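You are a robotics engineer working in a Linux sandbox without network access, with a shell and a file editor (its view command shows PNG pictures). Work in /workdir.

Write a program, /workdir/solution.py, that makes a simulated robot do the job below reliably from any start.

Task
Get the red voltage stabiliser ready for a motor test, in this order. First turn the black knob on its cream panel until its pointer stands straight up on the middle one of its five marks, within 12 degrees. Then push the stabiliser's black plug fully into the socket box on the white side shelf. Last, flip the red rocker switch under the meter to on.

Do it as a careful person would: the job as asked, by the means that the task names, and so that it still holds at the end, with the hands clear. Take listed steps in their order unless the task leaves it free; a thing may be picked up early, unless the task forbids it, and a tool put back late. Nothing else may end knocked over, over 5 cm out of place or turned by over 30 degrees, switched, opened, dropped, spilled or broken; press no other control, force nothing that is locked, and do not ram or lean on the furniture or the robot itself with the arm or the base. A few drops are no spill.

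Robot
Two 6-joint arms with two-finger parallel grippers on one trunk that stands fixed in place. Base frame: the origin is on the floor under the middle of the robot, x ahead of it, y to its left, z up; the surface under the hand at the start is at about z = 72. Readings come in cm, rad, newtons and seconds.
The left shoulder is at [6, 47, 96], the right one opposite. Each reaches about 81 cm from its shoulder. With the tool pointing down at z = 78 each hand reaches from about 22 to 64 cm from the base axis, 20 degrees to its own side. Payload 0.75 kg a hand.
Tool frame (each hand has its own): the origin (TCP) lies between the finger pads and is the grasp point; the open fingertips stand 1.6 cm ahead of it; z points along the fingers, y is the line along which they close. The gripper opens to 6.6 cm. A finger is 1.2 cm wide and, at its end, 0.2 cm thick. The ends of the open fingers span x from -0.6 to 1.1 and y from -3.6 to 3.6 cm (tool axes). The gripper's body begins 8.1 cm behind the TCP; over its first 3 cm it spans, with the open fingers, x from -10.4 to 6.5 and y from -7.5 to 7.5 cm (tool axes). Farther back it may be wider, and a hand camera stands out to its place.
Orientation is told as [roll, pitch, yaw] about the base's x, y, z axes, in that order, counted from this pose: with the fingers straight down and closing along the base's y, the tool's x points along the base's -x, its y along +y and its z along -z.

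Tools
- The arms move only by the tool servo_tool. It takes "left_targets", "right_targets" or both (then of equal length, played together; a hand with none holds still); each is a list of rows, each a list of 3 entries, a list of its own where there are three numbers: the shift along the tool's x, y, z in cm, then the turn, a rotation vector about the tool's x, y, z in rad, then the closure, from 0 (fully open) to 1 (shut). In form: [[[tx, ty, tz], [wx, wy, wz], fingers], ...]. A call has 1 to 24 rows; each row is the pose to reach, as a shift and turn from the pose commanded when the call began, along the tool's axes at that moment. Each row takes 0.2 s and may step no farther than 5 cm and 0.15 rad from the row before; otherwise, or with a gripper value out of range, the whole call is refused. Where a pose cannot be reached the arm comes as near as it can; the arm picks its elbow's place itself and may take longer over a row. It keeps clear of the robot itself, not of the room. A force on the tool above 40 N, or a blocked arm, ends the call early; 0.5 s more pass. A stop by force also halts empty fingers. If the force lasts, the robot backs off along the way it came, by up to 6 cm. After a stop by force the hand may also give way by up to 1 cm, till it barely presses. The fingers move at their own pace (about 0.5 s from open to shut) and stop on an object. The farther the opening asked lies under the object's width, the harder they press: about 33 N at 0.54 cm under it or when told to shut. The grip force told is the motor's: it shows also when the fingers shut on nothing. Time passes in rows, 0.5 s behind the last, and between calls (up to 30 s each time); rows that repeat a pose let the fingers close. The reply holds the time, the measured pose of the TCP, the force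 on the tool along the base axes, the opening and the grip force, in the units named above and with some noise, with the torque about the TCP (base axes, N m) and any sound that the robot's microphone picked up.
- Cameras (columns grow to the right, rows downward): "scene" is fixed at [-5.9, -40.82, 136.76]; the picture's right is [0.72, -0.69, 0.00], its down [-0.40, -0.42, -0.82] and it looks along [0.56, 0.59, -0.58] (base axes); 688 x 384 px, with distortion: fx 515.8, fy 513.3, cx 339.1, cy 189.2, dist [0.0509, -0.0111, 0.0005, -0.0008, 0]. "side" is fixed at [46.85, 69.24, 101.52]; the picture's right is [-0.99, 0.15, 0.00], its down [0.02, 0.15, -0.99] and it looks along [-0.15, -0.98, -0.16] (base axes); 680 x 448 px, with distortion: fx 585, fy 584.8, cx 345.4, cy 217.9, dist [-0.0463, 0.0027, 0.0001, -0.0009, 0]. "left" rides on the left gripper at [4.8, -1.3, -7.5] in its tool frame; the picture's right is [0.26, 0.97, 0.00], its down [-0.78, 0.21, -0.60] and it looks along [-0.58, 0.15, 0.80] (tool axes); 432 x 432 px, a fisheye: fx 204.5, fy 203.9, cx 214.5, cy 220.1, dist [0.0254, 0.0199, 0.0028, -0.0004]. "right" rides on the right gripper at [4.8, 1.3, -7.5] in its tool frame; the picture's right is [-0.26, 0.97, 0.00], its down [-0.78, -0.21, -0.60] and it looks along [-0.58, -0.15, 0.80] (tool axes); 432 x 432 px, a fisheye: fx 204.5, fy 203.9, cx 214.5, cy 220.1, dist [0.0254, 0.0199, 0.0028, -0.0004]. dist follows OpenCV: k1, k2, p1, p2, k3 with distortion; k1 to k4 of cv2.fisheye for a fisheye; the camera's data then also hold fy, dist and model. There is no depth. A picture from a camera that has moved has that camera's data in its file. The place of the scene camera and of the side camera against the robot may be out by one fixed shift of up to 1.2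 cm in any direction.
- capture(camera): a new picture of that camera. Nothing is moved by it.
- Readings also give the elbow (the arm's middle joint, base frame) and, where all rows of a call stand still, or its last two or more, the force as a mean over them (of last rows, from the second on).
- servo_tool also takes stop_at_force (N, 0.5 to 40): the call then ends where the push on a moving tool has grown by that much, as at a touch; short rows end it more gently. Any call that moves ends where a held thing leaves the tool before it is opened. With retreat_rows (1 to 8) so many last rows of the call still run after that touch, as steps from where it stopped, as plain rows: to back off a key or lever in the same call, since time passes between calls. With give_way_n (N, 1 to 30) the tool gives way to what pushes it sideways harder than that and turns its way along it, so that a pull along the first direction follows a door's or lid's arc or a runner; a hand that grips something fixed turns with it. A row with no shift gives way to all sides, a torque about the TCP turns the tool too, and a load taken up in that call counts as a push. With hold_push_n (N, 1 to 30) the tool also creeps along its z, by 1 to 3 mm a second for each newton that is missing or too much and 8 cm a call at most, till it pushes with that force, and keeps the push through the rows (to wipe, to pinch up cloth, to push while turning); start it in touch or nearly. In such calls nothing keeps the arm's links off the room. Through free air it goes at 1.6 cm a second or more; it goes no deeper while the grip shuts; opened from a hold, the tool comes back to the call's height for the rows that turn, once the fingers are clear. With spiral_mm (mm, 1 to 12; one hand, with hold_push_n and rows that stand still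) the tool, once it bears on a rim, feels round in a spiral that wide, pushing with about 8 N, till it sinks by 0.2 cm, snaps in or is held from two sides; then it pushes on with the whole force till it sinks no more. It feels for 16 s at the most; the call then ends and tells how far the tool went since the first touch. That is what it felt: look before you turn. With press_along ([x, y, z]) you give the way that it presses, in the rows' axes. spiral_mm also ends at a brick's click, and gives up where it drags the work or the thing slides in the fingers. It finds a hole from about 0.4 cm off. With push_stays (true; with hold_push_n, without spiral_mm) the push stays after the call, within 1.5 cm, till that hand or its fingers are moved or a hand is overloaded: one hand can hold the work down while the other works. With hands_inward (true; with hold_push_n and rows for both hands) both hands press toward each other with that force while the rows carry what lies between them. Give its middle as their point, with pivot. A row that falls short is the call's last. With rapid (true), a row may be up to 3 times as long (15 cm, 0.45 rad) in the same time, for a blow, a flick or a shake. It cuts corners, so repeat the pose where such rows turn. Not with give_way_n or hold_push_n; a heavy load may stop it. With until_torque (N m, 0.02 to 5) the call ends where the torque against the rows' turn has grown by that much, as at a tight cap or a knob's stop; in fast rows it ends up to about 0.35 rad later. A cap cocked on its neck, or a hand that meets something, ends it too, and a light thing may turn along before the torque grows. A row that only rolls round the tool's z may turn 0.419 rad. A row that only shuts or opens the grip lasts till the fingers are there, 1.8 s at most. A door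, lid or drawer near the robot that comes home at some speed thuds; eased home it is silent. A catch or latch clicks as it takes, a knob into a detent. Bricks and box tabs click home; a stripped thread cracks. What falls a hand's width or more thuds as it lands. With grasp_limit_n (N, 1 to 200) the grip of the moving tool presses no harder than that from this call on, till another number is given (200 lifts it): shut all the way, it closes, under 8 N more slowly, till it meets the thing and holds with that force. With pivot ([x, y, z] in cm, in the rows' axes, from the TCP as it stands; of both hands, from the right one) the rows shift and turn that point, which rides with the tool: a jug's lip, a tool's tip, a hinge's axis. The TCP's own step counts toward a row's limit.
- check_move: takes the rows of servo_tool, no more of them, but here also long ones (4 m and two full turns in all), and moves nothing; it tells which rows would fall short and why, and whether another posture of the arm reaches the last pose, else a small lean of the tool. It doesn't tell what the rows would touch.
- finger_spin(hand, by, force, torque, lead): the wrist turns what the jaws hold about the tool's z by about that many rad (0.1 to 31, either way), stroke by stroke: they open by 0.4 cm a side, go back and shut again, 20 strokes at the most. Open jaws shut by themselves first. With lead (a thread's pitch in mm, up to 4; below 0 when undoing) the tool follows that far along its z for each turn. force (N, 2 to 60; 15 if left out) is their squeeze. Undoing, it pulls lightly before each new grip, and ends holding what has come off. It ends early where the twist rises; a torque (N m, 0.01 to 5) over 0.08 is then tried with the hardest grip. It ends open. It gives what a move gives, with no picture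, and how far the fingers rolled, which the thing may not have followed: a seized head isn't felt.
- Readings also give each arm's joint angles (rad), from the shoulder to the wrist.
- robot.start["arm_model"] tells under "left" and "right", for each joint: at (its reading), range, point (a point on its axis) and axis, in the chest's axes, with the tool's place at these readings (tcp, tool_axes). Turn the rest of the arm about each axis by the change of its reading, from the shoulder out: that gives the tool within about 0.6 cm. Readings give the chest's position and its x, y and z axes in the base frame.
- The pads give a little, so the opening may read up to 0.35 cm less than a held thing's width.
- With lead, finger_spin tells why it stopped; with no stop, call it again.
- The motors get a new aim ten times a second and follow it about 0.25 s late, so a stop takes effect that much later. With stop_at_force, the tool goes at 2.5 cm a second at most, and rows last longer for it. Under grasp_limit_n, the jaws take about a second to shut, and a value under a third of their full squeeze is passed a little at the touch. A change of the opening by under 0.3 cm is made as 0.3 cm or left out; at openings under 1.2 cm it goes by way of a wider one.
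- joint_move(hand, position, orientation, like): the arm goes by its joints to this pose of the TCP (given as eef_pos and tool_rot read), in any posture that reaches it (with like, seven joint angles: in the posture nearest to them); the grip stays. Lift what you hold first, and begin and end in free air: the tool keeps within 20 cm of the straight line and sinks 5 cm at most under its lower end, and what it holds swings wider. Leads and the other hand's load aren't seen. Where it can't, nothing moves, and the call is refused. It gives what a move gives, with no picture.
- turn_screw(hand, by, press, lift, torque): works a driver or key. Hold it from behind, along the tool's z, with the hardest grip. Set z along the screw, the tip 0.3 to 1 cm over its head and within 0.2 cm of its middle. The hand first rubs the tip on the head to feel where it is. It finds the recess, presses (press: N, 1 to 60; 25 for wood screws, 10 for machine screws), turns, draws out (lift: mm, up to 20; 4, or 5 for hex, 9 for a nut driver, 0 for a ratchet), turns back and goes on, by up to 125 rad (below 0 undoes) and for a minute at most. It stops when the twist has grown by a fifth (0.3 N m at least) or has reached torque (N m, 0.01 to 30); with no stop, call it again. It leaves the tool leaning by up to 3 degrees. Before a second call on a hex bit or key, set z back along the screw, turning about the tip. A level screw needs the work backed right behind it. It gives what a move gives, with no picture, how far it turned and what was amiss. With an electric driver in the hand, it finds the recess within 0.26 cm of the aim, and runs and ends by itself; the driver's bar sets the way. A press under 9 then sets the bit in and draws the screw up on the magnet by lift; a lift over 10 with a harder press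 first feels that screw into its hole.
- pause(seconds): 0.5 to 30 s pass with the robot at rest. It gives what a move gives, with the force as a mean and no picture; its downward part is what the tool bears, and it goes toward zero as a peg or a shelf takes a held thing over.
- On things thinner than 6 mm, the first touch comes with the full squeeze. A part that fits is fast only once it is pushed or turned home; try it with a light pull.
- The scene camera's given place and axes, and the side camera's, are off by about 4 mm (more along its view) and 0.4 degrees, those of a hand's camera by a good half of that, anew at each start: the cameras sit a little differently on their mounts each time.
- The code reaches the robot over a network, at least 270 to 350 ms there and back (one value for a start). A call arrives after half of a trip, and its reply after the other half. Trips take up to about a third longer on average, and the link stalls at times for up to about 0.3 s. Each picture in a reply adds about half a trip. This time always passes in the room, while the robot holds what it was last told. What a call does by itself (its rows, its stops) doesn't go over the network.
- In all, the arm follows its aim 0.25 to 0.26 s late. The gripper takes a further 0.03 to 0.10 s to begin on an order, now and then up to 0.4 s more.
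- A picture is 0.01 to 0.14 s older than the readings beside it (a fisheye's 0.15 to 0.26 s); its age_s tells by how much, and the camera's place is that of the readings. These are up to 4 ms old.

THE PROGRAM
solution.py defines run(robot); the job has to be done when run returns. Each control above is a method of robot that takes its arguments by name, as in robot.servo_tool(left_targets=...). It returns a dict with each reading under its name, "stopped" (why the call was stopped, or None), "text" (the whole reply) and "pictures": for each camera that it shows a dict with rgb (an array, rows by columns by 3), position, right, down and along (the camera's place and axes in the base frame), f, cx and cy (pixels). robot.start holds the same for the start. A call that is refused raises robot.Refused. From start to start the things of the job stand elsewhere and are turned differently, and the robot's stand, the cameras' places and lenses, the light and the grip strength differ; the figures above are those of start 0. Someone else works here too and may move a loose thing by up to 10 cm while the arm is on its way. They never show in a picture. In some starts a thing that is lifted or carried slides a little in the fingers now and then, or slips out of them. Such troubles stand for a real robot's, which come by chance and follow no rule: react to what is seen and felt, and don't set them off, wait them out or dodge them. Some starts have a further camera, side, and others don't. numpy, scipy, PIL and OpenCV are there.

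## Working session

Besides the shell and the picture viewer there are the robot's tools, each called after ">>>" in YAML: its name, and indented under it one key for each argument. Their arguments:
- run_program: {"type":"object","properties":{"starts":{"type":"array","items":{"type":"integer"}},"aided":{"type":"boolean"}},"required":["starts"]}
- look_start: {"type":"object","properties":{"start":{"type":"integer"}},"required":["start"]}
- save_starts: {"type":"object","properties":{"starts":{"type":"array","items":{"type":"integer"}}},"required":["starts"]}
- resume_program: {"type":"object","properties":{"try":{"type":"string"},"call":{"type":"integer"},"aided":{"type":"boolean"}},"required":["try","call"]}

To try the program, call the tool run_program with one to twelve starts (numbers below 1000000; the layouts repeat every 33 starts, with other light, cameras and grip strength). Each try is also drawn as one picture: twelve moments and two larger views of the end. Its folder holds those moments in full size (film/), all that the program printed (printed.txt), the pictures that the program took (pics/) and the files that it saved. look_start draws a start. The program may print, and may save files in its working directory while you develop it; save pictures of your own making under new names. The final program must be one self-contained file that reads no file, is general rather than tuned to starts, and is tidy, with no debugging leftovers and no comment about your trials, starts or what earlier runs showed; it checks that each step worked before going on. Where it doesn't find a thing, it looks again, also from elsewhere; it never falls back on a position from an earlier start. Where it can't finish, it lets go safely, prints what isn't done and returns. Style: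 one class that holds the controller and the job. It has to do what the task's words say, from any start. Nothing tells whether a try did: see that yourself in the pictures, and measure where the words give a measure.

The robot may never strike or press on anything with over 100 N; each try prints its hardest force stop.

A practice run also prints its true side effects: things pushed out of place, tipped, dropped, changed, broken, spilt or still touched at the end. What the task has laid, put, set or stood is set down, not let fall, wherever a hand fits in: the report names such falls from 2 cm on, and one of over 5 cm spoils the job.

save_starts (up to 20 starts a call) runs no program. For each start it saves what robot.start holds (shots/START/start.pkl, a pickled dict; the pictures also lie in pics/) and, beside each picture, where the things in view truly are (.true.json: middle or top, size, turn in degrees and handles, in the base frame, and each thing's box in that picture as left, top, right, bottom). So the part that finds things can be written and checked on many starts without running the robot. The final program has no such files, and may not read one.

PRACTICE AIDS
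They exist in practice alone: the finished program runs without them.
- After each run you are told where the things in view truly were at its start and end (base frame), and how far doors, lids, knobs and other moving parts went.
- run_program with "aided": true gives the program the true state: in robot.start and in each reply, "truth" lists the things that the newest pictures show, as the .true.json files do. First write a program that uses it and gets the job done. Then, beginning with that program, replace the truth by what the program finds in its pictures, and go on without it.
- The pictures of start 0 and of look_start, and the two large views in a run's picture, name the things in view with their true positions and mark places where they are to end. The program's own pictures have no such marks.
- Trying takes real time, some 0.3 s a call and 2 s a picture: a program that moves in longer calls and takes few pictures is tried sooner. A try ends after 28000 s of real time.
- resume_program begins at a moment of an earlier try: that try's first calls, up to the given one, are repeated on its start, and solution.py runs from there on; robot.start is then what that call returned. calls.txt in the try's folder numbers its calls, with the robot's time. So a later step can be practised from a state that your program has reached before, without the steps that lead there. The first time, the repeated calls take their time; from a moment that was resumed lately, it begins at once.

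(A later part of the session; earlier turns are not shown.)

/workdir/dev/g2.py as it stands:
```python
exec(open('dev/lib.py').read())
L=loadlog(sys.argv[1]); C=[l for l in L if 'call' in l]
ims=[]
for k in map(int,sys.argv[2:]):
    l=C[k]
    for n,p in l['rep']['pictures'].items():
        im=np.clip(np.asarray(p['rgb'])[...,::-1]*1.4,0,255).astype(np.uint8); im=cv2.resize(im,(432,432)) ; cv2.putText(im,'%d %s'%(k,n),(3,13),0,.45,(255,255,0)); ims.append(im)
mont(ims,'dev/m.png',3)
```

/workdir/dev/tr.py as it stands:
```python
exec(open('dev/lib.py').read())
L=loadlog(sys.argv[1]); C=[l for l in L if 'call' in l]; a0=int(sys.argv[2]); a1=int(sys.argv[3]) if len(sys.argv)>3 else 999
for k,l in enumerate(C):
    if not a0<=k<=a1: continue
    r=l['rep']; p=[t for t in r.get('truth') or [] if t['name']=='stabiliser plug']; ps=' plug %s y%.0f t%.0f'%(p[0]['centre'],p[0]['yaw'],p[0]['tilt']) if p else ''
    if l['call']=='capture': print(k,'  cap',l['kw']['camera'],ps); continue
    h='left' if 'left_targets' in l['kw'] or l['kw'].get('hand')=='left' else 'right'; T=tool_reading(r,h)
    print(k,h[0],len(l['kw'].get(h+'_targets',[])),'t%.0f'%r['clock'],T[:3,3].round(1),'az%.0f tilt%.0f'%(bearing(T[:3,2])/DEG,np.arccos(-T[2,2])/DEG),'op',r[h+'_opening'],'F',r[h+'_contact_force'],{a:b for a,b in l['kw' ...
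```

```bash
cd /workdir && cat src/20_shapes* src/30_arm*; cat dev/hook.py dev/w.py dev/replay.py dev/xb.sh dev/x3.py dev/lib.py
```

```text
# ---------------------------------------------------------------------------- the things
# A shape gives its outline as seen from `eye`, both in the thing's own axes.
# Panel: origin on the bench under its middle, x to the viewer's right, y up, z out of it.
# Socket: origin between its holes, x along them, z up.
# Plug: origin in the middle of its body, x along its two pins, the cord toward -y, z up.

CASE = (-10.75, 0, -29.5), (10.75, 17.2, 0)
KNOB = np.array([4.25, 7.6, 0.0])
ROCKER = np.array([-7.37, 3.69, 0.0])
ROCKER_ON = np.array([0.0, 0.8, 0.0])
LAMP = np.array([-3.76, 3.99, 0.09])
PLUG_HALF = np.array([1.7, 1.34, 1.17])
PIN_X, PIN_END, SEATED = 1.06, 2.8, 1.3
FINGERTIP = np.array([-0.13, 0.0, 1.6])
BENCH, SHELF, SOCKET_TOP, LOOSE_HEIGHT = 72.0, 69.0, 73.4, 4.3
CARRY_HEIGHT = SOCKET_TOP + PIN_END + 1.5

# Boxes in the socket's axes: the pipe beside it; its plate, its box, the shelf and the bench.
BENCH_EDGE = -10.0
PIPE = (7.1, -0.8, -9), (9.1, 1.4, 150)
FURNITURE = [((-4.2, -4.2, -5), (4.2, 4.2, 0)), ((-4.8, -4.8, -5), (4.8, 4.8, -1)),
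             ((-7.3, -30, -7), (7, 30, SHELF - SOCKET_TOP)),
             ((-150, -150, -7), (BENCH_EDGE, 30, BENCH - SOCKET_TOP))]


def rod(eye, axis, centre, radii, stations):
    """The two sides of a round rod that runs along one axis, with these radii at these stations."""
    across = [(axis + 1) % 3, (axis + 2) % 3]
    way = np.asarray(centre, float) - eye[across]
    far = np.linalg.norm(way)
    if far < 1.2 * np.max(radii):
        return np.zeros((0, 7))
    rows = np.zeros((2, len(stations), 7))
    for side, row in zip((-1, 1), rows):
        t = np.arctan2(way[1], way[0]) + side * (np.pi / 2 + np.arcsin(np.mean(radii) / far))
        row[:, axis], row[:, 6] = stations, EDGE
        row[:, across] = centre + np.outer(radii, (np.cos(t), np.sin(t)))
        row[:, 3:6] = unit(row[-1, :3] - row[0, :3])
    return rows.reshape(-1, 7)


def rounded_box(half, radii):
    """Points on the round corners of a box."""
    corner = half - radii + radii * unit([p for p in itertools.product(range(4), repeat=3) if max(p) == 3])
    return np.vstack([corner * signs for signs in itertools.product((-1, 1), repeat=3)])


def silhouette(eye, points, count):
    """The outline of the hull of these points."""
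    local = apply(inv(facing(eye, -eye, (0.3, 0.5, 0.8))), points)
    flat = local[:, :2] / local[:, 2:]
    hull = cv2.convexHull(np.float32(flat), returnPoints=False)[:, 0]
    hull = np.r_[hull, hull[0]]
    way = np.r_[0, np.cumsum(np.linalg.norm(np.diff(flat[hull], axis=0), axis=1))]
    stations = (np.arange(3 * count) + 0.5) * way[-1] / (3 * count)
    triples = np.column_stack([np.interp(stations, way, column) for column in points[hull].T]).reshape(count, 3, 3)
    return np.column_stack([triples[:, 1], unit(triples[:, 2] - triples[:, 0]), np.full(count, EDGE)])


def unhidden(eye, outline, middle, half):
    """What shows of an outline behind a box."""
    toward = outline[:, None, :3] + np.linspace(0, 5, 21)[:, None] * unit(eye - outline[:, :3])[:, None]
    return outline[(np.abs(toward - middle) - half).max(2).min(1) > 0]


def raised(eye, outline, height):
    """The outline of a boss: as it is on the viewer's side, at this height on the other."""
    rows = outline.copy()
    outward = np.column_stack([-rows[:, 4], rows[:, 3]])
    rows[((eye[:2] - rows[:, :2]) * outward).sum(1) < 0, 2] = height
    return rows


def panel_shape(eye):
    return np.vstack([
        raised(eye, frame(-5.26, 11.11, 0, 6.86, 5.69, STEP, 0.8), 0.41),
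        frame(-5.26, 11.11, 0.39, 6.28, 5.11, STEP, 0.75, bright_inside=True),
        raised(eye, frame(*ROCKER, 1.42, 2.06, STEP, 0.65), 0.55),
        ring(*LAMP, 0.54, EDGE, 8),
        raised(eye, ring(*KNOB, 1.85, STEP, 24), 1.35),
        path([(-10.49, 2, 0), (-10.49, 16.93, 0), (10.43, 16.93, 0), (10.43, 1.5, 0)], EDGE, 1.3),
        path([(-8, 0.73, 0), (10, 0.73, 0)], STEP, 1.3)])


SOCKET_PLATE = frame(0, 0, 0, 8.39, 8.39, EDGE, 0.8)
SOCKET_FACE = np.vstack([ring(0, 0, 0, 2.47, LINE, 32)] + [ring(x, 0, 0, 0.2, STEP, 8) for x in (-PIN_X, PIN_X)])


def socket_shape(eye):
    return np.vstack([raised(eye, SOCKET_PLATE, -0.16), SOCKET_FACE])


PLUG_BODY = rounded_box(PLUG_HALF, np.array([0.6, 0.6, 0.36]))
SLEEVE_END = np.array([(0.41 * np.sin(t), -3.15, 0.41 * np.cos(t), np.cos(t), 0, -np.sin(t), EDGE)
                       for t in (-0.7, -0.25, 0.25, 0.7)])


def plug_shape(eye):
    sleeve = np.vstack([rod(eye, 1, (0, 0), np.linspace(0.6, 0.41, 6), np.linspace(-1.45, -3.05, 6)), SLEEVE_END])
    pins = np.vstack([rod(eye, 2, (x, 0), 0.175, np.linspace(-1.4, -2.65, 5)) for x in (-PIN_X, PIN_X)]
                     + [(x + d, 0.15 * np.sign(eye[1]), -PIN_END, 1, 0, 0, EDGE)
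                        for x in (-PIN_X, PIN_X) for d in (-0.04, 0.04)])
    body = np.vstack([silhouette(eye, PLUG_BODY, 44), unhidden(eye, pins, 0, PLUG_HALF)])
    return np.vstack([unhidden(eye, body, (0, -2.9, 0), (0.4, 1.45, 0.4)), unhidden(eye, sleeve, 0, PLUG_HALF)])


def finger_shape(eye):
    """The open fingers, in the tool's axes."""
    lines = [[(0.86, 3.3, 1.6), (-0.13, 3.3, 1.6), (-2.53, 3.95, -5.22)],
             [(-1.71, 4.0, -5.58), (0.22, 3.49, -0.15), (1.05, 3.88, -4.3)],
             [(0.86, 3.3, 1.6), (1.85, 3.92, -3.79)], [(0.84, 3.55, 1.6), (1.91, 5.63, -3.6)],
             [(-1.71, 4.0, -5.58), (1.37, 4.04, -5.59)]]
    return np.vstack([path(np.multiply(line, (1, side, 1)), EDGE) for line in lines for side in (-1, 1)])


def finger_edges(opening):
    """Points along the fingers' edges, in the tool's axes."""
    lines = [((0.86, 0, 1.6), (1.85, 0.6, -3.8)), ((-0.13, 0, 1.6), (-2.5, 0.65, -5.2)),
             ((0.86, 0.25, 1.6), (1.9, 2.3, -3.6)), ((-0.13, 0.25, 1.6), (-1.9, 2.3, -3.6))]
    points = np.vstack([np.linspace(a, b, 12) for a, b in lines]) + (0, opening / 2, 0)
    return np.vstack([points, points * (1, -1, 1)])


def hide_fingers(view, tool, opening):
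    corners = np.array([(1.1, 0.3, 1.75), (1, -0.12, 1.75), (-0.3, -0.12, 1.75), (-2.8, 0.5, -5.2),
                        (-2.2, 0.5, -8), (2.9, 0.5, -8), (3.1, 2.4, -5.4), (2.1, 2.4, -3.6)])
    for side in (-1, 1):
        hide(view, apply(tool, (corners + (0, opening / 2, 0)) * (1, side, 1)))
    view.free[385:] = 0


def upright_panel(x, y, heading):
    out = np.array([np.cos(heading), np.sin(heading), 0])
    return facing((x, y, BENCH), out, np.cross(UP, out))


def find_case(views):
    """The panel's pose, roughly, from the red of the stabiliser's case in the pictures."""
    low, high = np.array(CASE)
    grid = (np.array(list(itertools.product(range(5), repeat=2))) + 0.5) / 5
    points, normals, areas = [], [], []
    for axis, end in ((0, 0), (0, 1), (1, 1), (2, 0), (2, 1)):
        points.append(low + np.insert(grid, axis, end, 1) * (high - low))
        normals.append(np.tile(np.eye(3)[axis] * (2 * end - 1), (len(grid), 1)))
        areas.append(np.full(len(grid), np.delete(high - low, axis).prod()))
    points, normals, areas = np.vstack(points), np.vstack(normals), np.concatenate(areas)
    is_front = normals[:, 2] > 0
    reds = []
    for view in views:
        r, g, b = np.moveaxis(cv2.GaussianBlur(view.rgb, (0, 0), 1.5), -1, 0)
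        red = (r - 2 * g + b) / (r + g + b + 30)
        red = np.clip((red - np.median(red[view.free > 0]) - 0.03) / 0.04, 0, 1) * (r > b)
        reds.append(cv2.GaussianBlur(np.float32(red - 0.25) * view.free, (0, 0), 2))

    def score(places):
        frames = np.array([upright_panel(x, y, heading) for x, y, heading in places])
        world = points @ frames[:, :3, :3].transpose(0, 2, 1) + frames[:, None, :3, 3]
        outward = normals @ frames[:, :3, :3].transpose(0, 2, 1)
        total = 0
        for view, red in zip(views, reds):
            eye = view.place[:3, 3]
            nearness = np.linalg.norm(eye - (50, 0, BENCH)) / np.linalg.norm(eye - world, axis=-1)
            shown = np.maximum((unit(eye - world) * outward).sum(-1), 0) * areas * nearness ** 2
            seen = sample(red, project(view, apply(inv(view.place), world)))
            total = total + (shown * np.where(is_front, -np.maximum(seen, 0), seen)).sum(1)
        return total

    random = np.random.default_rng(0)
    places = np.array([(x, y, np.arctan2(-y, -x) + turn * DEG) for x in range(20, 80, 4)
                       for y in range(-60, 61, 4) for turn in (-20, 0, 20)])
    for scale in (1, 0.6, 0.35, 0.2):
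        best = places[score(places).argmax()]
        places = np.vstack([best, best + scale * random.normal(size=(200, 3)) * (3, 3, 0.1)])
    return upright_panel(*best)


def scan(view, shape, stances, region, spread, keep=8):
    """Search a picture for a thing that rests in one of these stances (poses over the origin).

    `region` tells which world points come into question. Gives (fit, pose) pairs, best first.
    """
    height, (rows, columns) = stances[0][2, 3], view.free.shape
    tiles = np.array([(u, v) for v in range(24, rows, 48) for u in range(24, columns, 48)], float)
    found = []
    for pixel, point in zip(tiles, on_level(view, tiles, height)):
        u, v = np.int32(pixel)
        if region(point) and view.free[v - 24:v + 24, u - 24:u + 24].mean() > 0.25:
            found += search(view, shape, [pose(point - UP * height) @ T for T in stances], 24, 2)
    fits = []
    for _, T, pixel in sorted(found, key=lambda item: -item[0])[:2 * keep]:
        T = pose(on_level(view, pixel, height)[0], T[:3, :3])
        T, fit, shown = refine(view, shape, T, spread, reaches=(3, 2, 2, 1.5, 1.5))
        fits.append((fit * min(shown + 0.2, 1), T))
    return sorted(fits, key=lambda item: -item[0])[:keep]


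def agreed(findings, chance):
    """Rank the poses found in several pictures by how far their fits, together, beat chance."""
    ranked = []
    for fit, T in sorted(itertools.chain(*findings), key=lambda item: -item[0]):
        support = [max([other - chance for other, U in found if gap(T, U)[0] < 3.5] + [0]) for found in findings]
        ranked.append((sum(support) + 0.5 * fit, T))
    poses = []
    for _, T in sorted(ranked, key=lambda item: -item[0]):
        if all(gap(T, U)[0] > 3.5 for U in poses):
            poses.append(T)
    return poses


def pointer_angle(view, panel):
    """How far clockwise from straight up the knob points, or None where that doesn't show.

    The pointer is a white stroke on one half of a dark bar whose long edges may glint.
    """
    def ridge(across, width):
        return (1 - (across / width) ** 2 / 2) * np.exp(-(across / width) ** 2 / 4)

    face = np.array([(x, y, 2.15) for x, y in itertools.product(np.arange(-20, 21) * 0.08, repeat=2)
                     if np.hypot(x, y) < 1.6])
    pixels = project(view, apply(inv(view.place) @ panel, KNOB + face))
    if sample(view.free, pixels).mean() < 0.9:
        return None
    seen = sample(view.light, pixels)
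    seen = seen - np.median(seen)
    fits = []
    for angle, aside in itertools.product(np.arange(-110, 111, 2) * DEG, np.linspace(-0.12, 0.12, 5)):
        across, along, _ = apply(pose((aside, 0, 0), UP * angle), face).T
        parts = [ridge(across, 0.11) * np.clip((along - 0.4) / 0.3, 0, 1),
                 ridge(across - 0.29, 0.09), ridge(across + 0.29, 0.09)]
        weights, rest = nnls(np.column_stack(parts), seen)
        fits.append((seen @ seen - rest ** 2, angle, weights[0]))
    score, angle, white = max(fits)
    rival = max(other for other, turn, _ in fits if abs(turn - angle) > 25 * DEG)
    return angle if white > 1 and score > 1.3 * rival else None


def lamp_lit(view, panel):
    """Whether the pilot lamp outshines the panel round it, or None where it doesn't show."""
    seen = inv(view.place) @ panel
    lamp, beside = [project(view, apply(seen, ring(*LAMP, radius, EDGE, 16)[:, :3])) for radius in (0.25, 1.3)]
    if sample(view.free, lamp).min() < 1:
        return None
    return np.median(sample(view.rgb, lamp)[:, 0]) > 0.95 * np.median(sample(view.rgb, beside)[:, 0])


def knob_grip(panel, pitch, roll):
    """The tool's pose on the knob: pitched down, then rolled anticlockwise about the knob's axis."""
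    lean = facing((0, 0, 1.3), (0, -np.sin(pitch), -np.cos(pitch)), (0, -1, 0))
    return panel @ pose(KNOB, UP * roll) @ lean @ pose((-0.33, 0, -1))


def plug_grip(side, tilt):
    """The tool's pose in the plug's axes: across its body, leaning toward one side of its y."""
    return facing((0, 0, 0.4), (0, side * np.sin(tilt), -np.cos(tilt)), (0, -side, 0)) @ pose((-0.33, 0, -0.7))


def sleeve_grip(side, tilt, roll):
    """Like plug_grip, but on the cord's sleeve, for a plug whose body has no room beside it."""
    lean = facing((0, -2.2 if side > 0 else -2.9, 0), (0, side * np.sin(tilt), -np.cos(tilt)), (0, -side, 0))
    return pose(turn=(0, roll, 0)) @ lean @ pose((-0.36, 0, -1))


def hide_plug(view, plug):
    corners = np.array(list(itertools.product((-1, 1), repeat=3)))
    boxes = [((0, 0, 0), PLUG_HALF + 0.1), ((0, -3, 0), (0.6, 2, 0.6))]
    for middle, half in boxes + [((x, 0, -2), (0.27, 0.27, 1.05)) for x in (-PIN_X, PIN_X)]:
        pixels = project(view, apply(inv(view.place) @ plug, middle + corners * half))
        cv2.fillConvexPoly(view.free, cv2.convexHull(np.int32(np.round(pixels))), 0)


def rocker_touch(panel, pitch, turn, height):
    """The tool's pose with its shut fingertips this far out from the rocker's upper half."""
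    lean = facing((0, 0, 0), (0, -np.sin(pitch), -np.cos(pitch)), (0, -1, 0))
    return panel @ pose(ROCKER + ROCKER_ON + UP * height, (0, turn, 0)) @ lean @ pose(-FINGERTIP)


# ---------------------------------------------------------------------------- the arms
# Joints, from the shoulder out: waist, shoulder, elbow, forearm roll, wrist pitch, wrist roll.

# How far the command has to lead each joint while its angle falls (first row) or rises.
# Lifting at the shoulder takes a lead that grows with the load; it is given for an elbow 19 cm ahead.
LAG = np.array([[-3, -33, -7, -5, -8, -3], [3, 10, 10, 3, 3, 5]]) / 1000
STIFFNESS = np.array([50, 240, 350, 20, 80, 20]) * 100  # N cm per rad
STRAIGHT = 0.12  # a wrist that is bent less than this can't be steered by poses of the tool


def camera_place(pic):
    left, _, right = np.linalg.svd(np.column_stack([pic["right"], pic["down"], pic["along"]]))
    return pose(pic["position"], left @ right)


def tool_reading(readings, hand):
    turn = Rotation.from_euler("xyz", readings[hand + "_tool_rot"]).as_matrix()
    return pose(readings[hand + "_eef_pos"], turn @ TOOL_DOWN)


def describe_arm(start, hand):
    """The arm's build, and its state as the controller keeps it."""
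    model = start["arm_model"][hand]
    points, axes = np.array(model["point"]), np.array(model["axis"])
    upper, fore, tool = points[3] - points[1], points[5] - points[3], model["tcp"] - points[5]
    sign = np.sign([axes[0, 2], 1, 1, axes[4] @ fore, 1, axes[6] @ tool])
    heading = sign[0] * model["at"][0]
    aim = tool_reading(start, hand)
< truncated lines 307-312 >
..., mount=None,
        offset=np.zeros(6), calibrated=False, lag=LAG.copy(), aim=aim, closure=0.0, holding=0.0)


def chain(arm, q):
    """Tool poses, elbows and wrists for rows of joint angles."""
    q = np.atleast_2d(q)

    def link(length, slope):
        return length * np.column_stack([np.sin(slope) * np.cos(q[:, 0]),
                                         np.sin(slope) * np.sin(q[:, 0]), np.cos(slope)])

    elbows = arm.shoulder + link(arm.links[0], q[:, 1] + arm.crook)
    wrists = elbows + link(arm.links[1], q[:, 1] + q[:, 2])
    turns = (Rotation.from_euler("ZY", np.column_stack([q[:, 0], q[:, 1] + q[:, 2]]))
             * Rotation.from_euler("ZYZ", q[:, 3:])).as_matrix()
    tools = np.tile(np.eye(4), (len(q), 1, 1))
    tools[:, :3, :3], tools[:, :3, 3] = turns, wrists + arm.links[2] * turns[:, :, 2]
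    return tools, elbows, wrists


def forward(arm, q):
    return chain(arm, q)[0][0]


def twist(A, B):
    """The shift and turn from pose A to pose B, in A's axes."""
    step = inv(A) @ B
    return np.r_[step[:3, 3], rotvec(step)]


def point_slopes(arm, q, point):
    """How a point of the tool moves with each joint, a row for each."""
    places = (chain(arm, np.vstack([q, q + 1e-4 * np.eye(6)]))[0] @ np.r_[point, 1])[:, :3]
    return (places[1:] - places[0]) / 1e-4


def polished(arm, q, T):
    """The joint angles q, corrected a little so that they give the tool pose T."""
    tools = chain(arm, np.vstack([q, q + 1e-5 * np.eye(6)]))[0]
    weight = np.repeat([1.0, 20.0], 3)
    slopes = np.array([twist(tools[0], tool) * weight for tool in tools[1:]]) / 1e-5
    return q + np.linalg.solve(slopes @ slopes.T + 4 * np.eye(6), slopes @ (twist(tools[0], T) * weight))


def slack(arm, q):
    """How far the joints are from their stops and the elbow from being too straight.

    A stretched arm reads its own friction as a force that is large enough to stop it.
    """
    read = q - arm.offset
    return min((read - arm.limits[:, 0]).min(), (arm.limits[:, 1] - read).min(),
               (read[2] - arm.crook - 0.6) / 2)


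def postures(arm, T, margin=0.04):
    """The joint angles, with the wrist bent either way, that give the tool pose T."""
    upper, fore, tool = arm.links
    wrist = T[:3, 3] - tool * T[:3, 2] - arm.shoulder
    span = np.linalg.norm(wrist)
    if not 10 < span < upper + fore - 0.05:
        return []
    heading = np.arctan2(wrist[1], wrist[0])
    lift = np.arccos(wrist[2] / span) - np.arccos((upper ** 2 + span ** 2 - fore ** 2) / (2 * upper * span))
    bend = np.pi - np.arccos((upper ** 2 + fore ** 2 - span ** 2) / (2 * upper * fore))
    M = (pose(turn=UP * heading) @ pose(turn=(0, lift + bend, 0)))[:3, :3].T @ T[:3, :3]
    both = [np.array([heading, lift - arm.crook, bend + arm.crook,
                      np.arctan2(way * M[1, 2], way * M[0, 2]), way * np.arccos(np.clip(M[2, 2], -1, 1)),
                      np.arctan2(way * M[2, 1], -way * M[2, 0])]) for way in (1, -1)]
    return [q for q in both if slack(arm, q) >= margin]


def follow(arm, q, poses, margin=0.0):
    """The joint angles through these poses from q on, or None if the arm can't follow them."""
    path = []
    for T in poses:
        options = [p for p in postures(arm, T, margin) if np.abs(p - q).max() < 0.7]
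        if not options:
            return None
        q = options[0]
        path.append(q)


def line(A, B, step=0.7, turn=0.05):
    """Poses along the straight way from A (left out) to B."""
    count = int(max(np.divide(gap(A, B), (step, turn)))) + 1
    return [blend(A, B, (k + 1) / count) for k in range(count)]


def joint_line(arm, a, b, step=3.0, turn=0.11):
    tools = chain(arm, np.linspace(a, b, 7))[0]
    far, angle = 6 * np.max([gap(A, B) for A, B in zip(tools, tools[1:])], 0)
    count = int(max(far / step, angle / turn, np.abs(b - a).max() / 0.2)) + 1
    return np.linspace(a, b, count + 1)[1:]


def balls(arm, q, opening):
    """Spheres (centres for each row of q, radii) that fill the arm; 13 for fingers and load first."""
    finger = [(0.25, 0.1, 1.1, 0.5), (0, 0.3, -0.8, 1), (-1, 0.6, -3.3, 1.2), (1, 0.6, -3.3, 1.2),
              (-1.8, 1, -5.8, 1.4), (1.8, 1, -5.8, 1.4)]
    hand = np.array(
        [(x, side * (opening / 2 + y), z, r) for side in (-1, 1) for x, y, z, r in finger]
        + [(1.2, 0, 2, 2) if arm.holding else (0, 0, -9, 1)]
        + [(x, y, -9.6, 1.6) for x in (-1.8, 1.8) for y in (-6.2, -3, 0, 3, 6.2)]
        + [(x, y, z, 1.5) for y in (-1.1, 1.1) for x, z in ((-9, -10.3), (-7, -9.6), (-8.6, -12.5))]
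        + [(5, arm.told_mount[1, 3], -8.3, 1.7), (0, 0, -13, 3.5), (0, 0, -17, 3.3), (-5, 0, -13, 2)])
    tools, elbows, wrists = chain(arm, q)
    t = np.linspace(0, 1, 7)[:, None]
    centres = np.concatenate([hand[:, :3] @ tools[:, :3, :3].transpose(0, 2, 1) + tools[:, None, :3, 3],
                              elbows[:, None] + t * (wrists - elbows)[:, None],
                              arm.shoulder + t[3:] * (elbows - arm.shoulder)[:, None]], 1)
    return centres, np.r_[hand[:, 3], np.full(11, 3.5)]


# ---- development hooks (never part of the final program)
import pickle, time
np.set_printoptions(precision=2, suppress=True, linewidth=170)
import builtins
def print(*a, **k):
    if a and str(a[0]).startswith(('Trouble', 'Not done', 'left [', 'SUM', 'checkpoint')): builtins.print(*a, **k)
    if 'robot_run' in globals():
        with open('trace.txt', 'a') as f: builtins.print(*a, **k, file=f)
    elif not (a and str(a[0]).startswith(('Trouble', 'Not done', 'left [', 'SUM', 'checkpoint'))): builtins.print(*a, **k)
class Tap:
    def __init__(self, robot):
        globals()['robot_run'] = 1; self._r = robot; self.start = robot.start; self.Refused = robot.Refused; self.log = []; self.truth = {}
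        self._note('start', {}, robot.start)
    def _note(self, name, kw, rep):
        for t in rep.get('truth') or []: self.truth[t['name']] = t
        self.log.append(dict(call=name, kw=kw, rep=dict(rep)))
    def __getattr__(self, name):
        def call(**kw):
            rep = getattr(self._r, name)(**kw); self._note(name, kw, rep)
            if rep.get('stopped'): print('   [call %d %s stopped: %s]' % (len([l for l in self.log if 'call' in l]) - 1, name, rep['stopped']))
            return rep
        return call
def true_frames(T):
    v=T['voltage stabiliser']; a=v['yaw']*DEG; n=np.array([-np.sin(a),np.cos(a),0])
    panel=facing(np.r_[v['centre'][:2],72]+14.55*n,n,np.cross(UP,n))
    socket=pose(np.r_[T['socket']['centre'][:2],73.4],UP*T['socket']['yaw']*DEG)
    p=T['stabiliser plug']; plug=pose(np.r_[p['centre'][:2],p['centre'][2]+.85],UP*p['yaw']*DEG)@pose((0,1.0,0))
    return panel,socket,plug
def watch(job, tap):
    fit0 = job.fit
    def fit(view, shape, guess, spread, radius):
        T, q = fit0(view, shape, guess, spread, radius)
        k = max(i for i, l in enumerate(tap.log) if l.get('call') in ('capture', 'start'))
        d = twist(guess, T)
        tap.log.append(dict(fit=shape.__name__, pic=k, hand=getattr(getattr(view, 'arm', None), 'hand', None), place=view.place.copy(), guess=guess, spread=spread, radius=radius, T=T, q=q, free=np.packbits(view.free > 0)))
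        print('   fit#%d %s q=%.2f moved %s %s' % (len(tap.log) - 1, shape.__name__[:-6], q, d[:3], (d[3:] / DEG).round(1)))
        return T, q
    job.fit = fit
    def traced(name):
        f = getattr(job, name)
        def g(*a, **k):
            print('>', name, *[x.hand if hasattr(x, 'hand') else round(x, 2) for x in a if hasattr(x, 'hand') or isinstance(x, float)], 'call', len([l for l in tap.log if 'call' in l]) - 1)
            return f(*a, **k)
        setattr(job, name, g)
    for name in TRACE:
        if hasattr(job, name): traced(name)
TRACE = 'turn_knob set_knob plug_in switch_on survey find_plug confirm_plug take_plug restand_plug stand_plug push_plug clear_face press_rocker'.split()
def finish(job, tap):
    tap.log.append(dict(end=1, offset=[a.offset for a in job.arms], mount=[a.mount for a in job.arms], panel=job.panel, socket=job.socket))
    print('offsets', *[(a.offset / DEG).round(1) for a in job.arms])
    pickle.dump(tap.log, open('log.pkl', 'wb'))
def checkpoint(job, tap, name, **extra):
    import copy
    state={k:v for k,v in job.__dict__.items() if k!='robot' and not callable(v)}; state['now']={k:v for k,v in job.now.items() if k not in('pictures','truth')}
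    call=len([l for l in tap.log if 'call' in l])-1
    tap.log.append(dict(checkpoint=name,at=call,state=pickle.dumps((state,extra,tap.truth,[k for k in tap.start['pictures']]))))
    print('checkpoint',name,'call',call)
def restore(robot,blob):
    import base64,zlib
    state,extra,truth,cams=pickle.loads(zlib.decompress(base64.b64decode(blob))); tap=Tap(robot); tap.truth=truth; tap.start=dict(robot.start,pictures={k:None for k in cams})
    j=Job.__new__(Job); j.__dict__.update(state); j.robot=tap; watch(j,tap); return j,tap,extra
def rel(j,tap):
    P,S,G=true_frames(tap.truth); S=S if (S[:3,0]@j.socket[:3,0])>0 else S@pose(turn=UP*np.pi)
    d=inv(S)@G; return 'true plug in socket %s yaw %.1f tilt %d'%(d[:3,3],bearing(d[:3,0])/DEG,tap.truth['stabiliser plug']['tilt'])
PATIENCE=3
def run(robot):
    tap=Tap(robot); j=Job(tap); watch(j,tap)
    try: j.do()
    finally:
        finish(j,tap); t=open('trace.txt').read()
        print('SUM',{k:t.count('> '+k) for k in 'turn_knob find_plug confirm_plug restand_plug take_plug push_plug press_rocker'.split()})
# replay a logged run offline up to a call, and write the job's state as a blob for resume_program
import sys,pickle,zlib,base64,glob,os
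RUN,stop=sys.argv[1],int(sys.argv[2])
src=open(f'/workdir/runs/{RUN}/solution.py').read().split('# ---- development hooks')[0]
exec(src)
C=[l for l in pickle.load(open(f'/workdir/runs/{RUN}/log.pkl','rb')) if 'call' in l]
class Halt(BaseException): pass
class R:
    class Refused(Exception): pass
    start=C[0]['rep']; k=0
    def __getattr__(self,name):
        def call(**kw):
            if self.k>=stop: raise Halt
            self.k+=1; l=C[self.k]; assert l['call']==name,(self.k,name,l['call'])
            return l['rep']
        return call
r=R(); j=Job(r)
try: j.do()
except Halt: pass
state={k:v for k,v in j.__dict__.items() if k!='robot' and not callable(v)}; state['now']={k:v for k,v in j.now.items() if k not in('pictures','truth')}
blob=base64.b64encode(zlib.compress(pickle.dumps((state,{}, {},list(r.start['pictures']))))).decode()
open(f'/workdir/dev/blob_{RUN}_{stop}.txt','w').write(blob); print(len(blob))
#!/bin/bash
cd /workdir; cat src/*.py dev/hook.py dev/$1.py > solution.py; echo "BLOB='$(cat dev/blob_$2.txt)'" >> solution.py
def run(robot):
    j,tap,_=restore(robot,BLOB); arm=j.left; j.troubles=0
    _,q,turn=j.socket_plan(j.grip,0); socket=j.socket@pose(turn=UP*turn); drive0=j.drive
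    def note():
        view=j.look(j.left); d=inv(socket)@j.held(j.left)
        P,S,G=true_frames(tap.truth); S=S if (S[:3,0]@socket[:3,0])>0 else S@pose(turn=UP*np.pi); t=inv(S)@G
        print('SUM est',d[:3,3],(rotvec(d)/DEG).round(1),'true',t[:3,3],'yaw %.1f tilt %d'%(bearing(t[:3,0])/DEG,tap.truth['stabiliser plug']['tilt']),'F',j.now['left_contact_force'],j.heard)
    def drive(arm,path,free=True):
        r=drive0(arm,path,free); note(); return r
    try:
        note(); print('SUM',tap.truth['stabiliser plug'],tap.truth['socket'])
        j.drive=drive
        for h in (2.8,2.2,1.8,1.4,1.1,.8,.5,.2):
            j.glide(arm,lifted(socket,h)@j.grip,free=False)
            if j.latched: break
    finally: finish(j,tap)
import sys,os,pickle,json,glob; sys.path.insert(0,'/workdir/dev')
exec(compile(''.join(open(_f).read() for _f in sorted(glob.glob('/workdir/src/*.py'))),'SRC','exec'))
exec(open('/workdir/dev/hook.py').read()); exec(open('/workdir/dev/cam.py').read())
from mont import mont
from plot import plot
camT=camera_place; toolT=tool_reading
def loadstart(s):
    st=pickle.load(open(f'/workdir/shots/{s}/start.pkl','rb')); st['truth']=[t for f in glob.glob(f'/workdir/shots/{s}/pics/*.true.json') for t in json.load(open(f))['things']]
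    return st
def truth(s): return true_frames({t['name']:t for t in loadstart(s%33)['truth']})
def loadlog(run): return pickle.load(open((glob.glob(f'/workdir/runs/{run}/log.pkl') or glob.glob(f'/workdir/runs/{run}*/log.pkl'))[0],'rb'))
def overlay(view,shape,T,half=None,size=432,gain=1.4,others=(),label=None):
    o,px,n=drawn(view,shape,T)
    c=(px.min(0)+px.max(0))/2; half=half or max(20,(px.max(0)-px.min(0)).max()*.6); k=size/(2*half)
    M=np.array([[k,0,size/2-k*c[0]],[0,k,size/2-k*c[1]]])
    rgb=view.rgb[...,::-1]*gain; rgb=rgb.copy(); rgb[...,0]+=40*(1-view.free)
    im=np.clip(cv2.warpAffine(rgb,M,(size,size),flags=cv2.INTER_CUBIC),0,255).astype(np.uint8)
    for sh,TT,col in list(others)+[(shape,T,None)]:
        o,px,n=drawn(view,sh,TT)
        for p,kind in zip(px,o[:,6]):
            q=M@np.r_[p,1]; cv2.circle(im,(int(q[0]*16),int(q[1]*16)),18,col or [(0,255,0),(0,255,255),(255,0,255)][int(kind)],-1,cv2.LINE_AA,4)
    if label: cv2.putText(im,label,(3,13),0,.45,(255,255,0))
    return im
def startviews(st,cams=('scene','side','left','right')):
    V={}
    for k in cams:
        v=make_view(st['pictures'][k],camT(st['pictures'][k]))
        if k in HANDS: hide_fingers(v,toolT(st,k),6.6)
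        V[k]=v
    return V
def logview(L,i):
    l=L[i]; pic=L[l['pic']]['rep']['pictures'][l['hand']]; v=make_view(pic,l['place']); v.free=np.unpackbits(l['free']).reshape(v.free.shape).astype(np.float32); return v
def showfits(run,ids=None,size=300,cols=5,gain=1.4,out='dev/m.png',half=None):
    L=loadlog(run); ids=ids or [i for i,l in enumerate(L) if 'fit' in l]
    mont([overlay(logview(L,i),globals()[L[i]['fit']],L[i]['T'],size=size,gain=gain,half=half,label='%d q%.2f'%(i,L[i]['q'])) for i in ids],out,cols)
def setq(j,a,q):
    T=forward(a,q); j.now[a.hand+'_joint angles']=np.insert(q*a.sign,2,0); j.now[a.hand+'_eef_pos']=T[:3,3]; j.now[a.hand+'_tool_rot']=Rotation.from_matrix(T[:3,:3]@TOOL_DOWN).as_euler('xyz')
def mock(s):
    st=loadstart(s); j=Job(SimpleNamespace(start=st)); j.now=dict(st); j.panel,j.socket,j.plug=truth(s)
    for a in j.arms:
        a.mount=a.told_mount; inward=-np.sign(a.shoulder[1]); setq(j,a,postures(a,aimed(a.shoulder+(23*np.cos(.4),inward*23*np.sin(.4),8),inward*.4,75*DEG,0))[0])
    return j
def fromlog(run,call):
    L=loadlog(run); C=[l for l in L if 'call' in l]; e=L[-1]; j=Job(SimpleNamespace(start=C[0]['rep'])); j.panel,j.socket=e['panel'],e['socket']
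    for a,o,m in zip(j.arms,e['offset'],e['mount']): a.offset,a.mount,a.calibrated=o,m,True
    k=call
    while 'left_joint angles' not in C[k]['rep']: k-=1
    j.now=dict(C[k]['rep']); i=[n for n,l in enumerate(L) if l is C[call]][0]; i2=[n for n,l in enumerate(L) if l is C[min(call+1,len(C)-1)]][0]
    f=[l for l in L[:i2] if l.get('fit')=='plug_shape']
    if f: j.plug=max(f[-4:],key=lambda l:l['q'])['T']
    return j
```

```bash
cd /workdir; ls runs | tail -30; python dev/tr.py 043_start479 60 100; cat dev/i9.py
```

```text
039_start297
039_start298
039_start299
039_start301
039_start302
039_start303
039_start304
039_start305
039_start306
039_start307
039_start308
039_start314
040_start17
041_start333
041_start347
041_start380
041_start413
042_start347
042_start380
042_start413
043_start342
043_start343
043_start344
043_start345
043_start346
043_start348
043_start349
043_start350
043_start446
043_start479
60   cap left 
61 l 3 t158 [30.8 38.7 77.3] az-2 tilt30 op 3.3 F [4.4, -3.9, 5.1]   
62 l 3 t160 [30.8 38.9 77.5] az-2 tilt30 op 3.3 F [6.6, -7.0, -10.7]   
63 l 3 t161 [30.8 38.9 77.4] az-1 tilt30 op 3.3 F [-2.1, -0.6, 7.3]   
64 l 4 t163 [30.8 39.  76.5] az-1 tilt30 op 3.3 F [-4.9, 3.2, 9.0]   
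65 l 3 t164 [30.8 39.  76.4] az-1 tilt30 op 3.3 F [5.0, -2.0, 4.8]   
66 l 3 t166 [30.7 39.  76.4] az-1 tilt30 op 3.3 F [-3.5, 2.3, 5.2]   
67 l 3 t167 [30.8 38.9 75.7] az-1 tilt30 op 3.3 F [-6.4, 5.0, 13.3]   
68 l 3 t168 [30.8 39.  75.7] az-0 tilt30 op 3.3 F [2.5, 1.0, 8.1]   
69 l 3 t170 [30.8 39.  75.7] az-0 tilt30 op 3.3 F [7.9, -2.5, 14.4]   
70 l 3 t171 [30.8 39.  75.6] az-1 tilt29 op 3.3 F [6.1, -1.5, 4.2]  ['heard: snap'] 
71 l 3 t173 [30.8 39.  75.6] az-1 tilt29 op 3.3 F [3.6, -2.7, -2.6]  ['heard: pop'] 
72 l 4 t175 [30.8 38.9 75.6] az-1 tilt30 op 4.58 F [2.8, -1.3, -2.0]   
73 l 8 t177 [28.8 38.9 79.1] az-1 tilt30 op 4.59 F [9.0, -4.4, -6.2]   
74 l 4 t179 [28.8 38.9 79.1] az-1 tilt30 op 6.59 F [6.2, -3.7, -5.1]   
75 l 3 t181 [29.2 36.3 80. ] az-12 tilt29 op 6.59 F [-2.3, -0.3, -6.2]   
76 l 0 t182 [28.6 28.9 85.2] az-48 tilt28 op 6.59 F [-2.2, -1.9, -8.4] {'hand': 'left', 'position': [29.19019564526439, 28.45542926176524, 86.22208164733962], 'like': [0.5967665876729035, -0.17314416492822468, 0.0, 2.621617070854828, 0.5756707727000597, 0.21382947695089122, -0.27594382895439434], 'orientation': [-0.26670027414945363, -0.45743295248423244, -0.2754696830895207]}  
77 l 12 t185 [ 23.6  33.3 103.4] az-28 tilt13 op 6.59 F [1.6, 0.5, -8.7]   
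78   cap scene 
79   cap side 
80 l 20 t195 [26.8 39.6 82.7] az5 tilt31 op 6.59 F [-0.2, -2.9, 3.7]   
81   cap left 
82 l 9 t223 [29.5 37.6 80.2] az43 tilt27 op 6.59 F [-7.3, 7.9, 3.1]   
83   cap left 
84 l 21 t231 [ 23.8  33.4 103.3] az-27 tilt13 op 6.59 F [-1.7, -2.4, -10.0]   
85   cap scene 
86   cap side 
87 l 20 t254 [26.5 39.5 82.8] az4 tilt31 op 6.59 F [3.4, -0.6, 4.3]   
88   cap left 
89 l 9 t279 [29.6 37.6 80.2] az42 tilt27 op 6.59 F [-5.9, 8.7, 3.7]   
90   cap left 
91 l 21 t287 [ 23.7  33.2 103.3] az-27 tilt13 op 6.59 F [2.1, 1.0, -8.4]   
92   cap scene 
93   cap side 
94 l 19 t309 [26.5 39.5 82.9] az5 tilt31 op 6.59 F [1.7, -0.3, 3.9]   
95   cap left 
96 l 9 t334 [29.7 37.6 80.3] az42 tilt27 op 6.59 F [-5.9, 8.0, 3.0]   
97   cap left 
98 l 21 t342 [ 23.8  33.4 103.4] az-26 tilt13 op 6.59 F [0.9, -2.1, -9.4]   
exec(open('dev/lib.py').read())
for d in sorted(glob.glob('runs/0[34]*/log.pkl')):
    run=d.split('/')[1]
    if run<'037': continue
    C=[l for l in pickle.load(open(d,'rb')) if 'call' in l]
    for k,l in enumerate(C):
        t=l['rep'].get('text','')
        if 'snap' in t:
            print(run,k,' | '.join('z%.2f Fz%5.1f %s'%(c['rep']['left_eef_pos'][2]-l['rep']['left_eef_pos'][2],c['rep']['left_contact_force'][2],''.join(re.findall('heard: (.*)',c['rep']['text']))) for c in C[k-2:k+3] if 'left_eef_pos' in c['rep']))
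```

```bash
cd /workdir && python dev/i9.py; cat dev/i10.py; cat runs/043_start479/trace.txt | sed -n 1,200p | tail -50
```

```text
037_start201 113 z0.10 Fz 14.1  | z0.09 Fz 15.1  | z0.00 Fz 13.1 snap | z-0.02 Fz -2.1  | z0.02 Fz  1.0 
037_start219 67 z0.05 Fz  6.1  | z-0.41 Fz  6.7  | z0.00 Fz-12.9 snap | z0.12 Fz -5.7  | z0.11 Fz  0.7 
037_start229 120 z0.10 Fz 10.9  | z0.08 Fz 15.5  | z0.00 Fz 12.3 snap | z0.07 Fz -4.6  | z0.20 Fz  0.0 
037_start230 64 z0.10 Fz 12.7  | z0.09 Fz 14.3  | z0.00 Fz 15.7 snap | z0.03 Fz -0.7  | z0.13 Fz -1.0 
037_start263 74 z0.08 Fz 11.4  | z0.05 Fz 14.3  | z0.00 Fz 12.6 snap | z0.03 Fz -1.7  | z-0.05 Fz -0.9 
039_start297 64 z0.17 Fz  8.7  | z0.15 Fz 13.4  | z0.00 Fz 19.8 snap | z0.08 Fz -1.0  | z0.12 Fz -1.2 
039_start298 72 z0.09 Fz  8.2  | z0.08 Fz  8.7  | z0.00 Fz  7.7 snap | z0.02 Fz -7.4  | z0.02 Fz -4.0 
039_start299 88 z0.11 Fz 12.7  | z0.07 Fz 14.7  | z0.00 Fz 12.6 snap | z0.03 Fz -0.7  | z0.07 Fz -2.7 
039_start301 65 z0.13 Fz 12.3  | z0.09 Fz 15.5  | z0.00 Fz 17.2 snap | z0.06 Fz -0.6  | z0.21 Fz  1.1 
039_start302 95 z0.06 Fz 14.7  | z0.05 Fz 16.7  | z0.00 Fz 16.5 snap | z-0.05 Fz -4.0  | z-0.04 Fz -2.4 
039_start303 64 z0.13 Fz 11.0  | z0.04 Fz 12.9  | z0.00 Fz 11.1 snap | z-0.02 Fz -3.7  | z-0.01 Fz -1.6 
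039_start304 68 z0.07 Fz 11.5  | z0.06 Fz 15.1  | z0.00 Fz 12.0 snap | z0.02 Fz -3.9  | z0.02 Fz -2.9 
039_start305 67 z0.07 Fz 10.9  | z0.07 Fz 14.0  | z0.00 Fz 13.0 snap | z-0.03 Fz -7.4  | z-0.03 Fz  0.0 
039_start306 65 z-0.11 Fz  6.7  | z-0.25 Fz  5.9  | z0.00 Fz -9.3 snap | z0.23 Fz  1.1  | z0.25 Fz  0.0 
039_start307 68 z0.04 Fz 12.2  | z0.05 Fz 13.2  | z0.00 Fz 10.7 snap | z-0.01 Fz -4.3  | z0.02 Fz -2.1 
039_start308 63 z0.10 Fz  9.9  | z0.10 Fz 13.3  | z0.00 Fz 12.5 snap | z0.05 Fz -3.3  | z0.09 Fz -1.1 
041_start333 93 z0.09 Fz  9.6  | z0.08 Fz 13.3  | z0.00 Fz 13.0 snap | z-0.01 Fz -3.8  | z0.06 Fz -2.4 
042_start347 160 z0.56 Fz  0.4  | z0.10 Fz 21.0  | z0.00 Fz 13.7 snap | z-0.01 Fz -1.7  | z0.00 Fz -0.9 
042_start380 139 z0.16 Fz  1.3  | z-0.12 Fz  7.7  | z0.00 Fz-15.7 snap | z0.00 Fz -2.0  | z0.01 Fz -3.5 
042_start413 67 z0.67 Fz  9.8  | z0.10 Fz 23.2  | z0.00 Fz 20.6 snap | z0.01 Fz -0.6  | z0.02 Fz -3.7 
043_start342 71 z0.05 Fz 13.4  | z0.06 Fz 15.9  | z0.00 Fz 15.8 snap | z-0.04 Fz -5.4  | z-0.03 Fz  0.2 
043_start343 74 z0.09 Fz 10.9  | z0.09 Fz 12.6  | z0.00 Fz 13.8 snap | z-0.01 Fz  0.2  | z-0.07 Fz  0.7 
043_start344 67 z0.06 Fz 13.2  | z0.04 Fz 14.5  | z0.00 Fz 17.2 snap | z-0.05 Fz -3.9  | z0.03 Fz -1.7 
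043_start345 60 z0.53 Fz  7.0  | z0.16 Fz 13.0  | z0.00 Fz 11.3 snap | z0.05 Fz  0.6  | z0.08 Fz -0.4 
043_start346 66 z0.08 Fz 11.5  | z0.05 Fz 14.4  | z0.00 Fz 13.5 snap | z0.02 Fz -3.9  | z0.00 Fz -2.7 
043_start348 68 z0.09 Fz  9.9  | z0.08 Fz 12.8  | z0.00 Fz 12.6 snap | z0.00 Fz -3.7  | z0.01 Fz -2.1 
043_start349 71 z0.12 Fz 12.0  | z0.09 Fz 12.0  | z0.00 Fz 12.5 snap | z0.00 Fz -3.8  | z0.00 Fz -2.9 
043_start350 61 z0.06 Fz  8.0  | z0.05 Fz 11.0  | z0.00 Fz  5.8 snap | z-0.03 Fz -4.6  | z-0.02 Fz -0.3 
043_start446 62 z1.66 Fz  5.8  | z0.56 Fz  8.8  | z0.00 Fz 19.0 snap | z-0.03 Fz -7.5  | z-0.04 Fz -8.1 
043_start479 70 z0.08 Fz  8.1  | z0.07 Fz 14.4  | z0.00 Fz  4.2 snap | z-0.02 Fz -2.6 pop | z0.00 Fz -2.0 
exec(open('dev/lib.py').read())
j=fromlog('043_start479',83); a=j.left
d=inv(j.socket)@j.plug; print(d[:3,3],Rotation.from_matrix(d[:3,:3]).as_euler('xyz',True))
solids = [(j.panel, *CASE)] + [(j.socket, *box) for box in FURNITURE]
for name,plug in (('found',j.plug),('seat',j.socket@pose(UP*SEATED,UP*np.pi))):
  for g,ways in j.socket_grips():
    for higher in (0,.3,.55):
        tool=plug@lifted(g,higher); f=apply(tool,finger_edges(WIDE))
        print(name,np.sign(g[1,2]),round(np.arccos(-g[2,2])/DEG),higher,'fingers %.2f'%min(box_distance(f,*s).min() for s in solids),[(q.round(1),j.clearance(a,q,True,2.5).round(1)) for q in postures(a,tool)],j.take_plan(a,plug,g,WIDE)[0])
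   fit#111 plug q=0.57 moved [-0.11  0.02  0.01] [0.5 0.2 0. ]
   fit#112 plug q=0.55 moved [ 0.03 -0.03 -0.07] [-1.6 -0.4 -1.1]
   fit#113 plug q=0.51 moved [ 0.55 -0.41 -0.44] [-3.5 -3.1 -6.4]
> confirm_plug left call 81
   fit#116 plug q=0.82 moved [-0.01 -0.04  0.03] [-0.3  0.5 -0.3]
   fit#117 plug q=0.86 moved [-0.11 -0.12 -0.15] [ 4.1  0.9 -1. ]
   fit#118 plug q=0.72 moved [0.01 0.01 0.  ] [-0.  -0.1 -1.2]
   fit#119 plug q=0.66 moved [ 0.12  0.16 -0.13] [-3.9 -1.4  0.2]
> restand_plug call 83
Trouble: the plug is out of reach
> survey call 84
> plug_in call 84
> find_plug left call 86
   fit#125 plug q=0.44 moved [-0.16 -0.04 -0.03] [ 6.1 -0.3  2.7]
   fit#126 plug q=0.44 moved [ 1.08 -2.01 -1.2 ] [-6.9  0.8  6.7]
   fit#127 plug q=0.84 moved [-0.01 -0.08  0.1 ] [-4.7  0.1  1.1]
   fit#128 plug q=0.58 moved [ 0.27 -0.14  0.09] [-1.4 -3.1 -6.3]
   fit#129 plug q=0.53 moved [-0.01  0.   -0.01] [ 0.  -0.3  0.1]
   fit#130 plug q=0.53 moved [-0.01 -0.02 -0.04] [-0.4  0.2  0.5]
   fit#131 plug q=0.55 moved [ 0.02  0.03 -0.16] [-0.2  0.1  2.1]
   fit#132 plug q=0.84 moved [0.17 0.28 0.01] [-3.  -0.3  1.8]
> confirm_plug left call 88
   fit#135 plug q=0.83 moved [-0.  0. -0.] [0.  0.5 0.1]
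   fit#136 plug q=0.78 moved [-0.19 -0.31 -0.02] [ 2.6  0.7 -1.9]
   fit#137 plug q=0.74 moved [0.02 0.03 0.01] [-0.5 -0.2 -1.2]
   fit#138 plug q=0.63 moved [ 0.16  0.24 -0.09] [-3.4 -1.5  0.8]
> restand_plug call 90
Trouble: the plug is out of reach
> survey call 91
> plug_in call 91
> find_plug left call 93
   fit#144 plug q=0.64 moved [ 0.88 -0.47  0.58] [ 3.6 -1.9  0.4]
   fit#145 plug q=0.49 moved [-1.52 -1.24 -0.57] [-0.6  1.8  6.4]
   fit#146 plug q=0.41 moved [0.1  0.07 0.2 ] [-3.   2.   1.1]
   fit#147 plug q=0.82 moved [-0.   -0.04  0.07] [-5.1  0.7  1.1]
   fit#148 plug q=0.58 moved [ 0.07 -0.02 -0.11] [-1.7 -0.8 -1.3]
   fit#149 plug q=0.62 moved [ 0.03 -0.32 -0.13] [3.9 3.  1.7]
   fit#150 plug q=0.58 moved [ 0.   -0.    0.02] [0.4 0.6 0.1]
   fit#151 plug q=0.82 moved [0.15 0.26 0.08] [-2.8 -0.6  1.5]
> confirm_plug left call 95
   fit#154 plug q=0.82 moved [-0.02 -0.06  0.04] [-0.5  0.1 -0.2]
   fit#155 plug q=0.78 moved [-0.18 -0.27 -0.05] [ 2.5  0.2 -1.7]
   fit#156 plug q=0.72 moved [0.01 0.02 0.  ] [-1.3 -0.4 -0. ]
   fit#157 plug q=0.63 moved [0.19 0.31 0.01] [-1.8  0.5 -2.4]
> restand_plug call 97
Trouble: the plug is out of reach
Not done: the plug isn't in
Not done: the switch isn't on
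offsets [ 0.   0.2 -0.4 -2.7 -1.2 -0.2] [-0.  0. -0. -0.  0.  0.]
SUM {'turn_knob': 2, 'find_plug': 4, 'confirm_plug': 4, 'restand_plug': 3, 'take_plug': 1, 'push_plug': 1, 'press_rocker': 0}
```

```bash
cd /workdir && ls runs/043_start479 runs/043_start479/pics | head -60; cat runs/043_start479/printed.txt | tail -30; python dev/g2.py 043_start479 57 60 81 83
```

```text
runs/043_start479:
calls.txt
film
film.png
log.pkl
pics
printed.txt
solution.py
trace.txt

runs/043_start479/pics:
000_left.json
000_left.png
000_right.json
000_right.png
000_scene.json
000_scene.png
000_side.json
000_side.png
006_left.json
006_left.png
008_left.json
008_left.png
009_left.json
009_left.png
012_left.json
012_left.png
023_left.json
023_left.png
026_left.json
026_left.png
037_left.json
037_left.png
040_scene.json
040_scene.png
041_side.json
041_side.png
043_left.json
043_left.png
046_left.json
046_left.png
049_left.json
049_left.png
054_left.json
054_left.png
061_left.json
061_left.png
065_left.json
065_left.png
070_left.json
070_left.png
077_left.json
077_left.png
080_left.json
080_left.png
101_scene.json
101_scene.png
102_side.json
102_side.png
104_left.json
Trouble: the plug is out of reach
Trouble: the plug is out of reach
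Trouble: the plug is out of reach
Not done: the plug isn't in
Not done: the switch isn't on
SUM {'turn_knob': 2, 'find_plug': 4, 'confirm_plug': 4, 'restand_plug': 3, 'take_plug': 1, 'push_plug': 1, 'press_rocker': 0}
```

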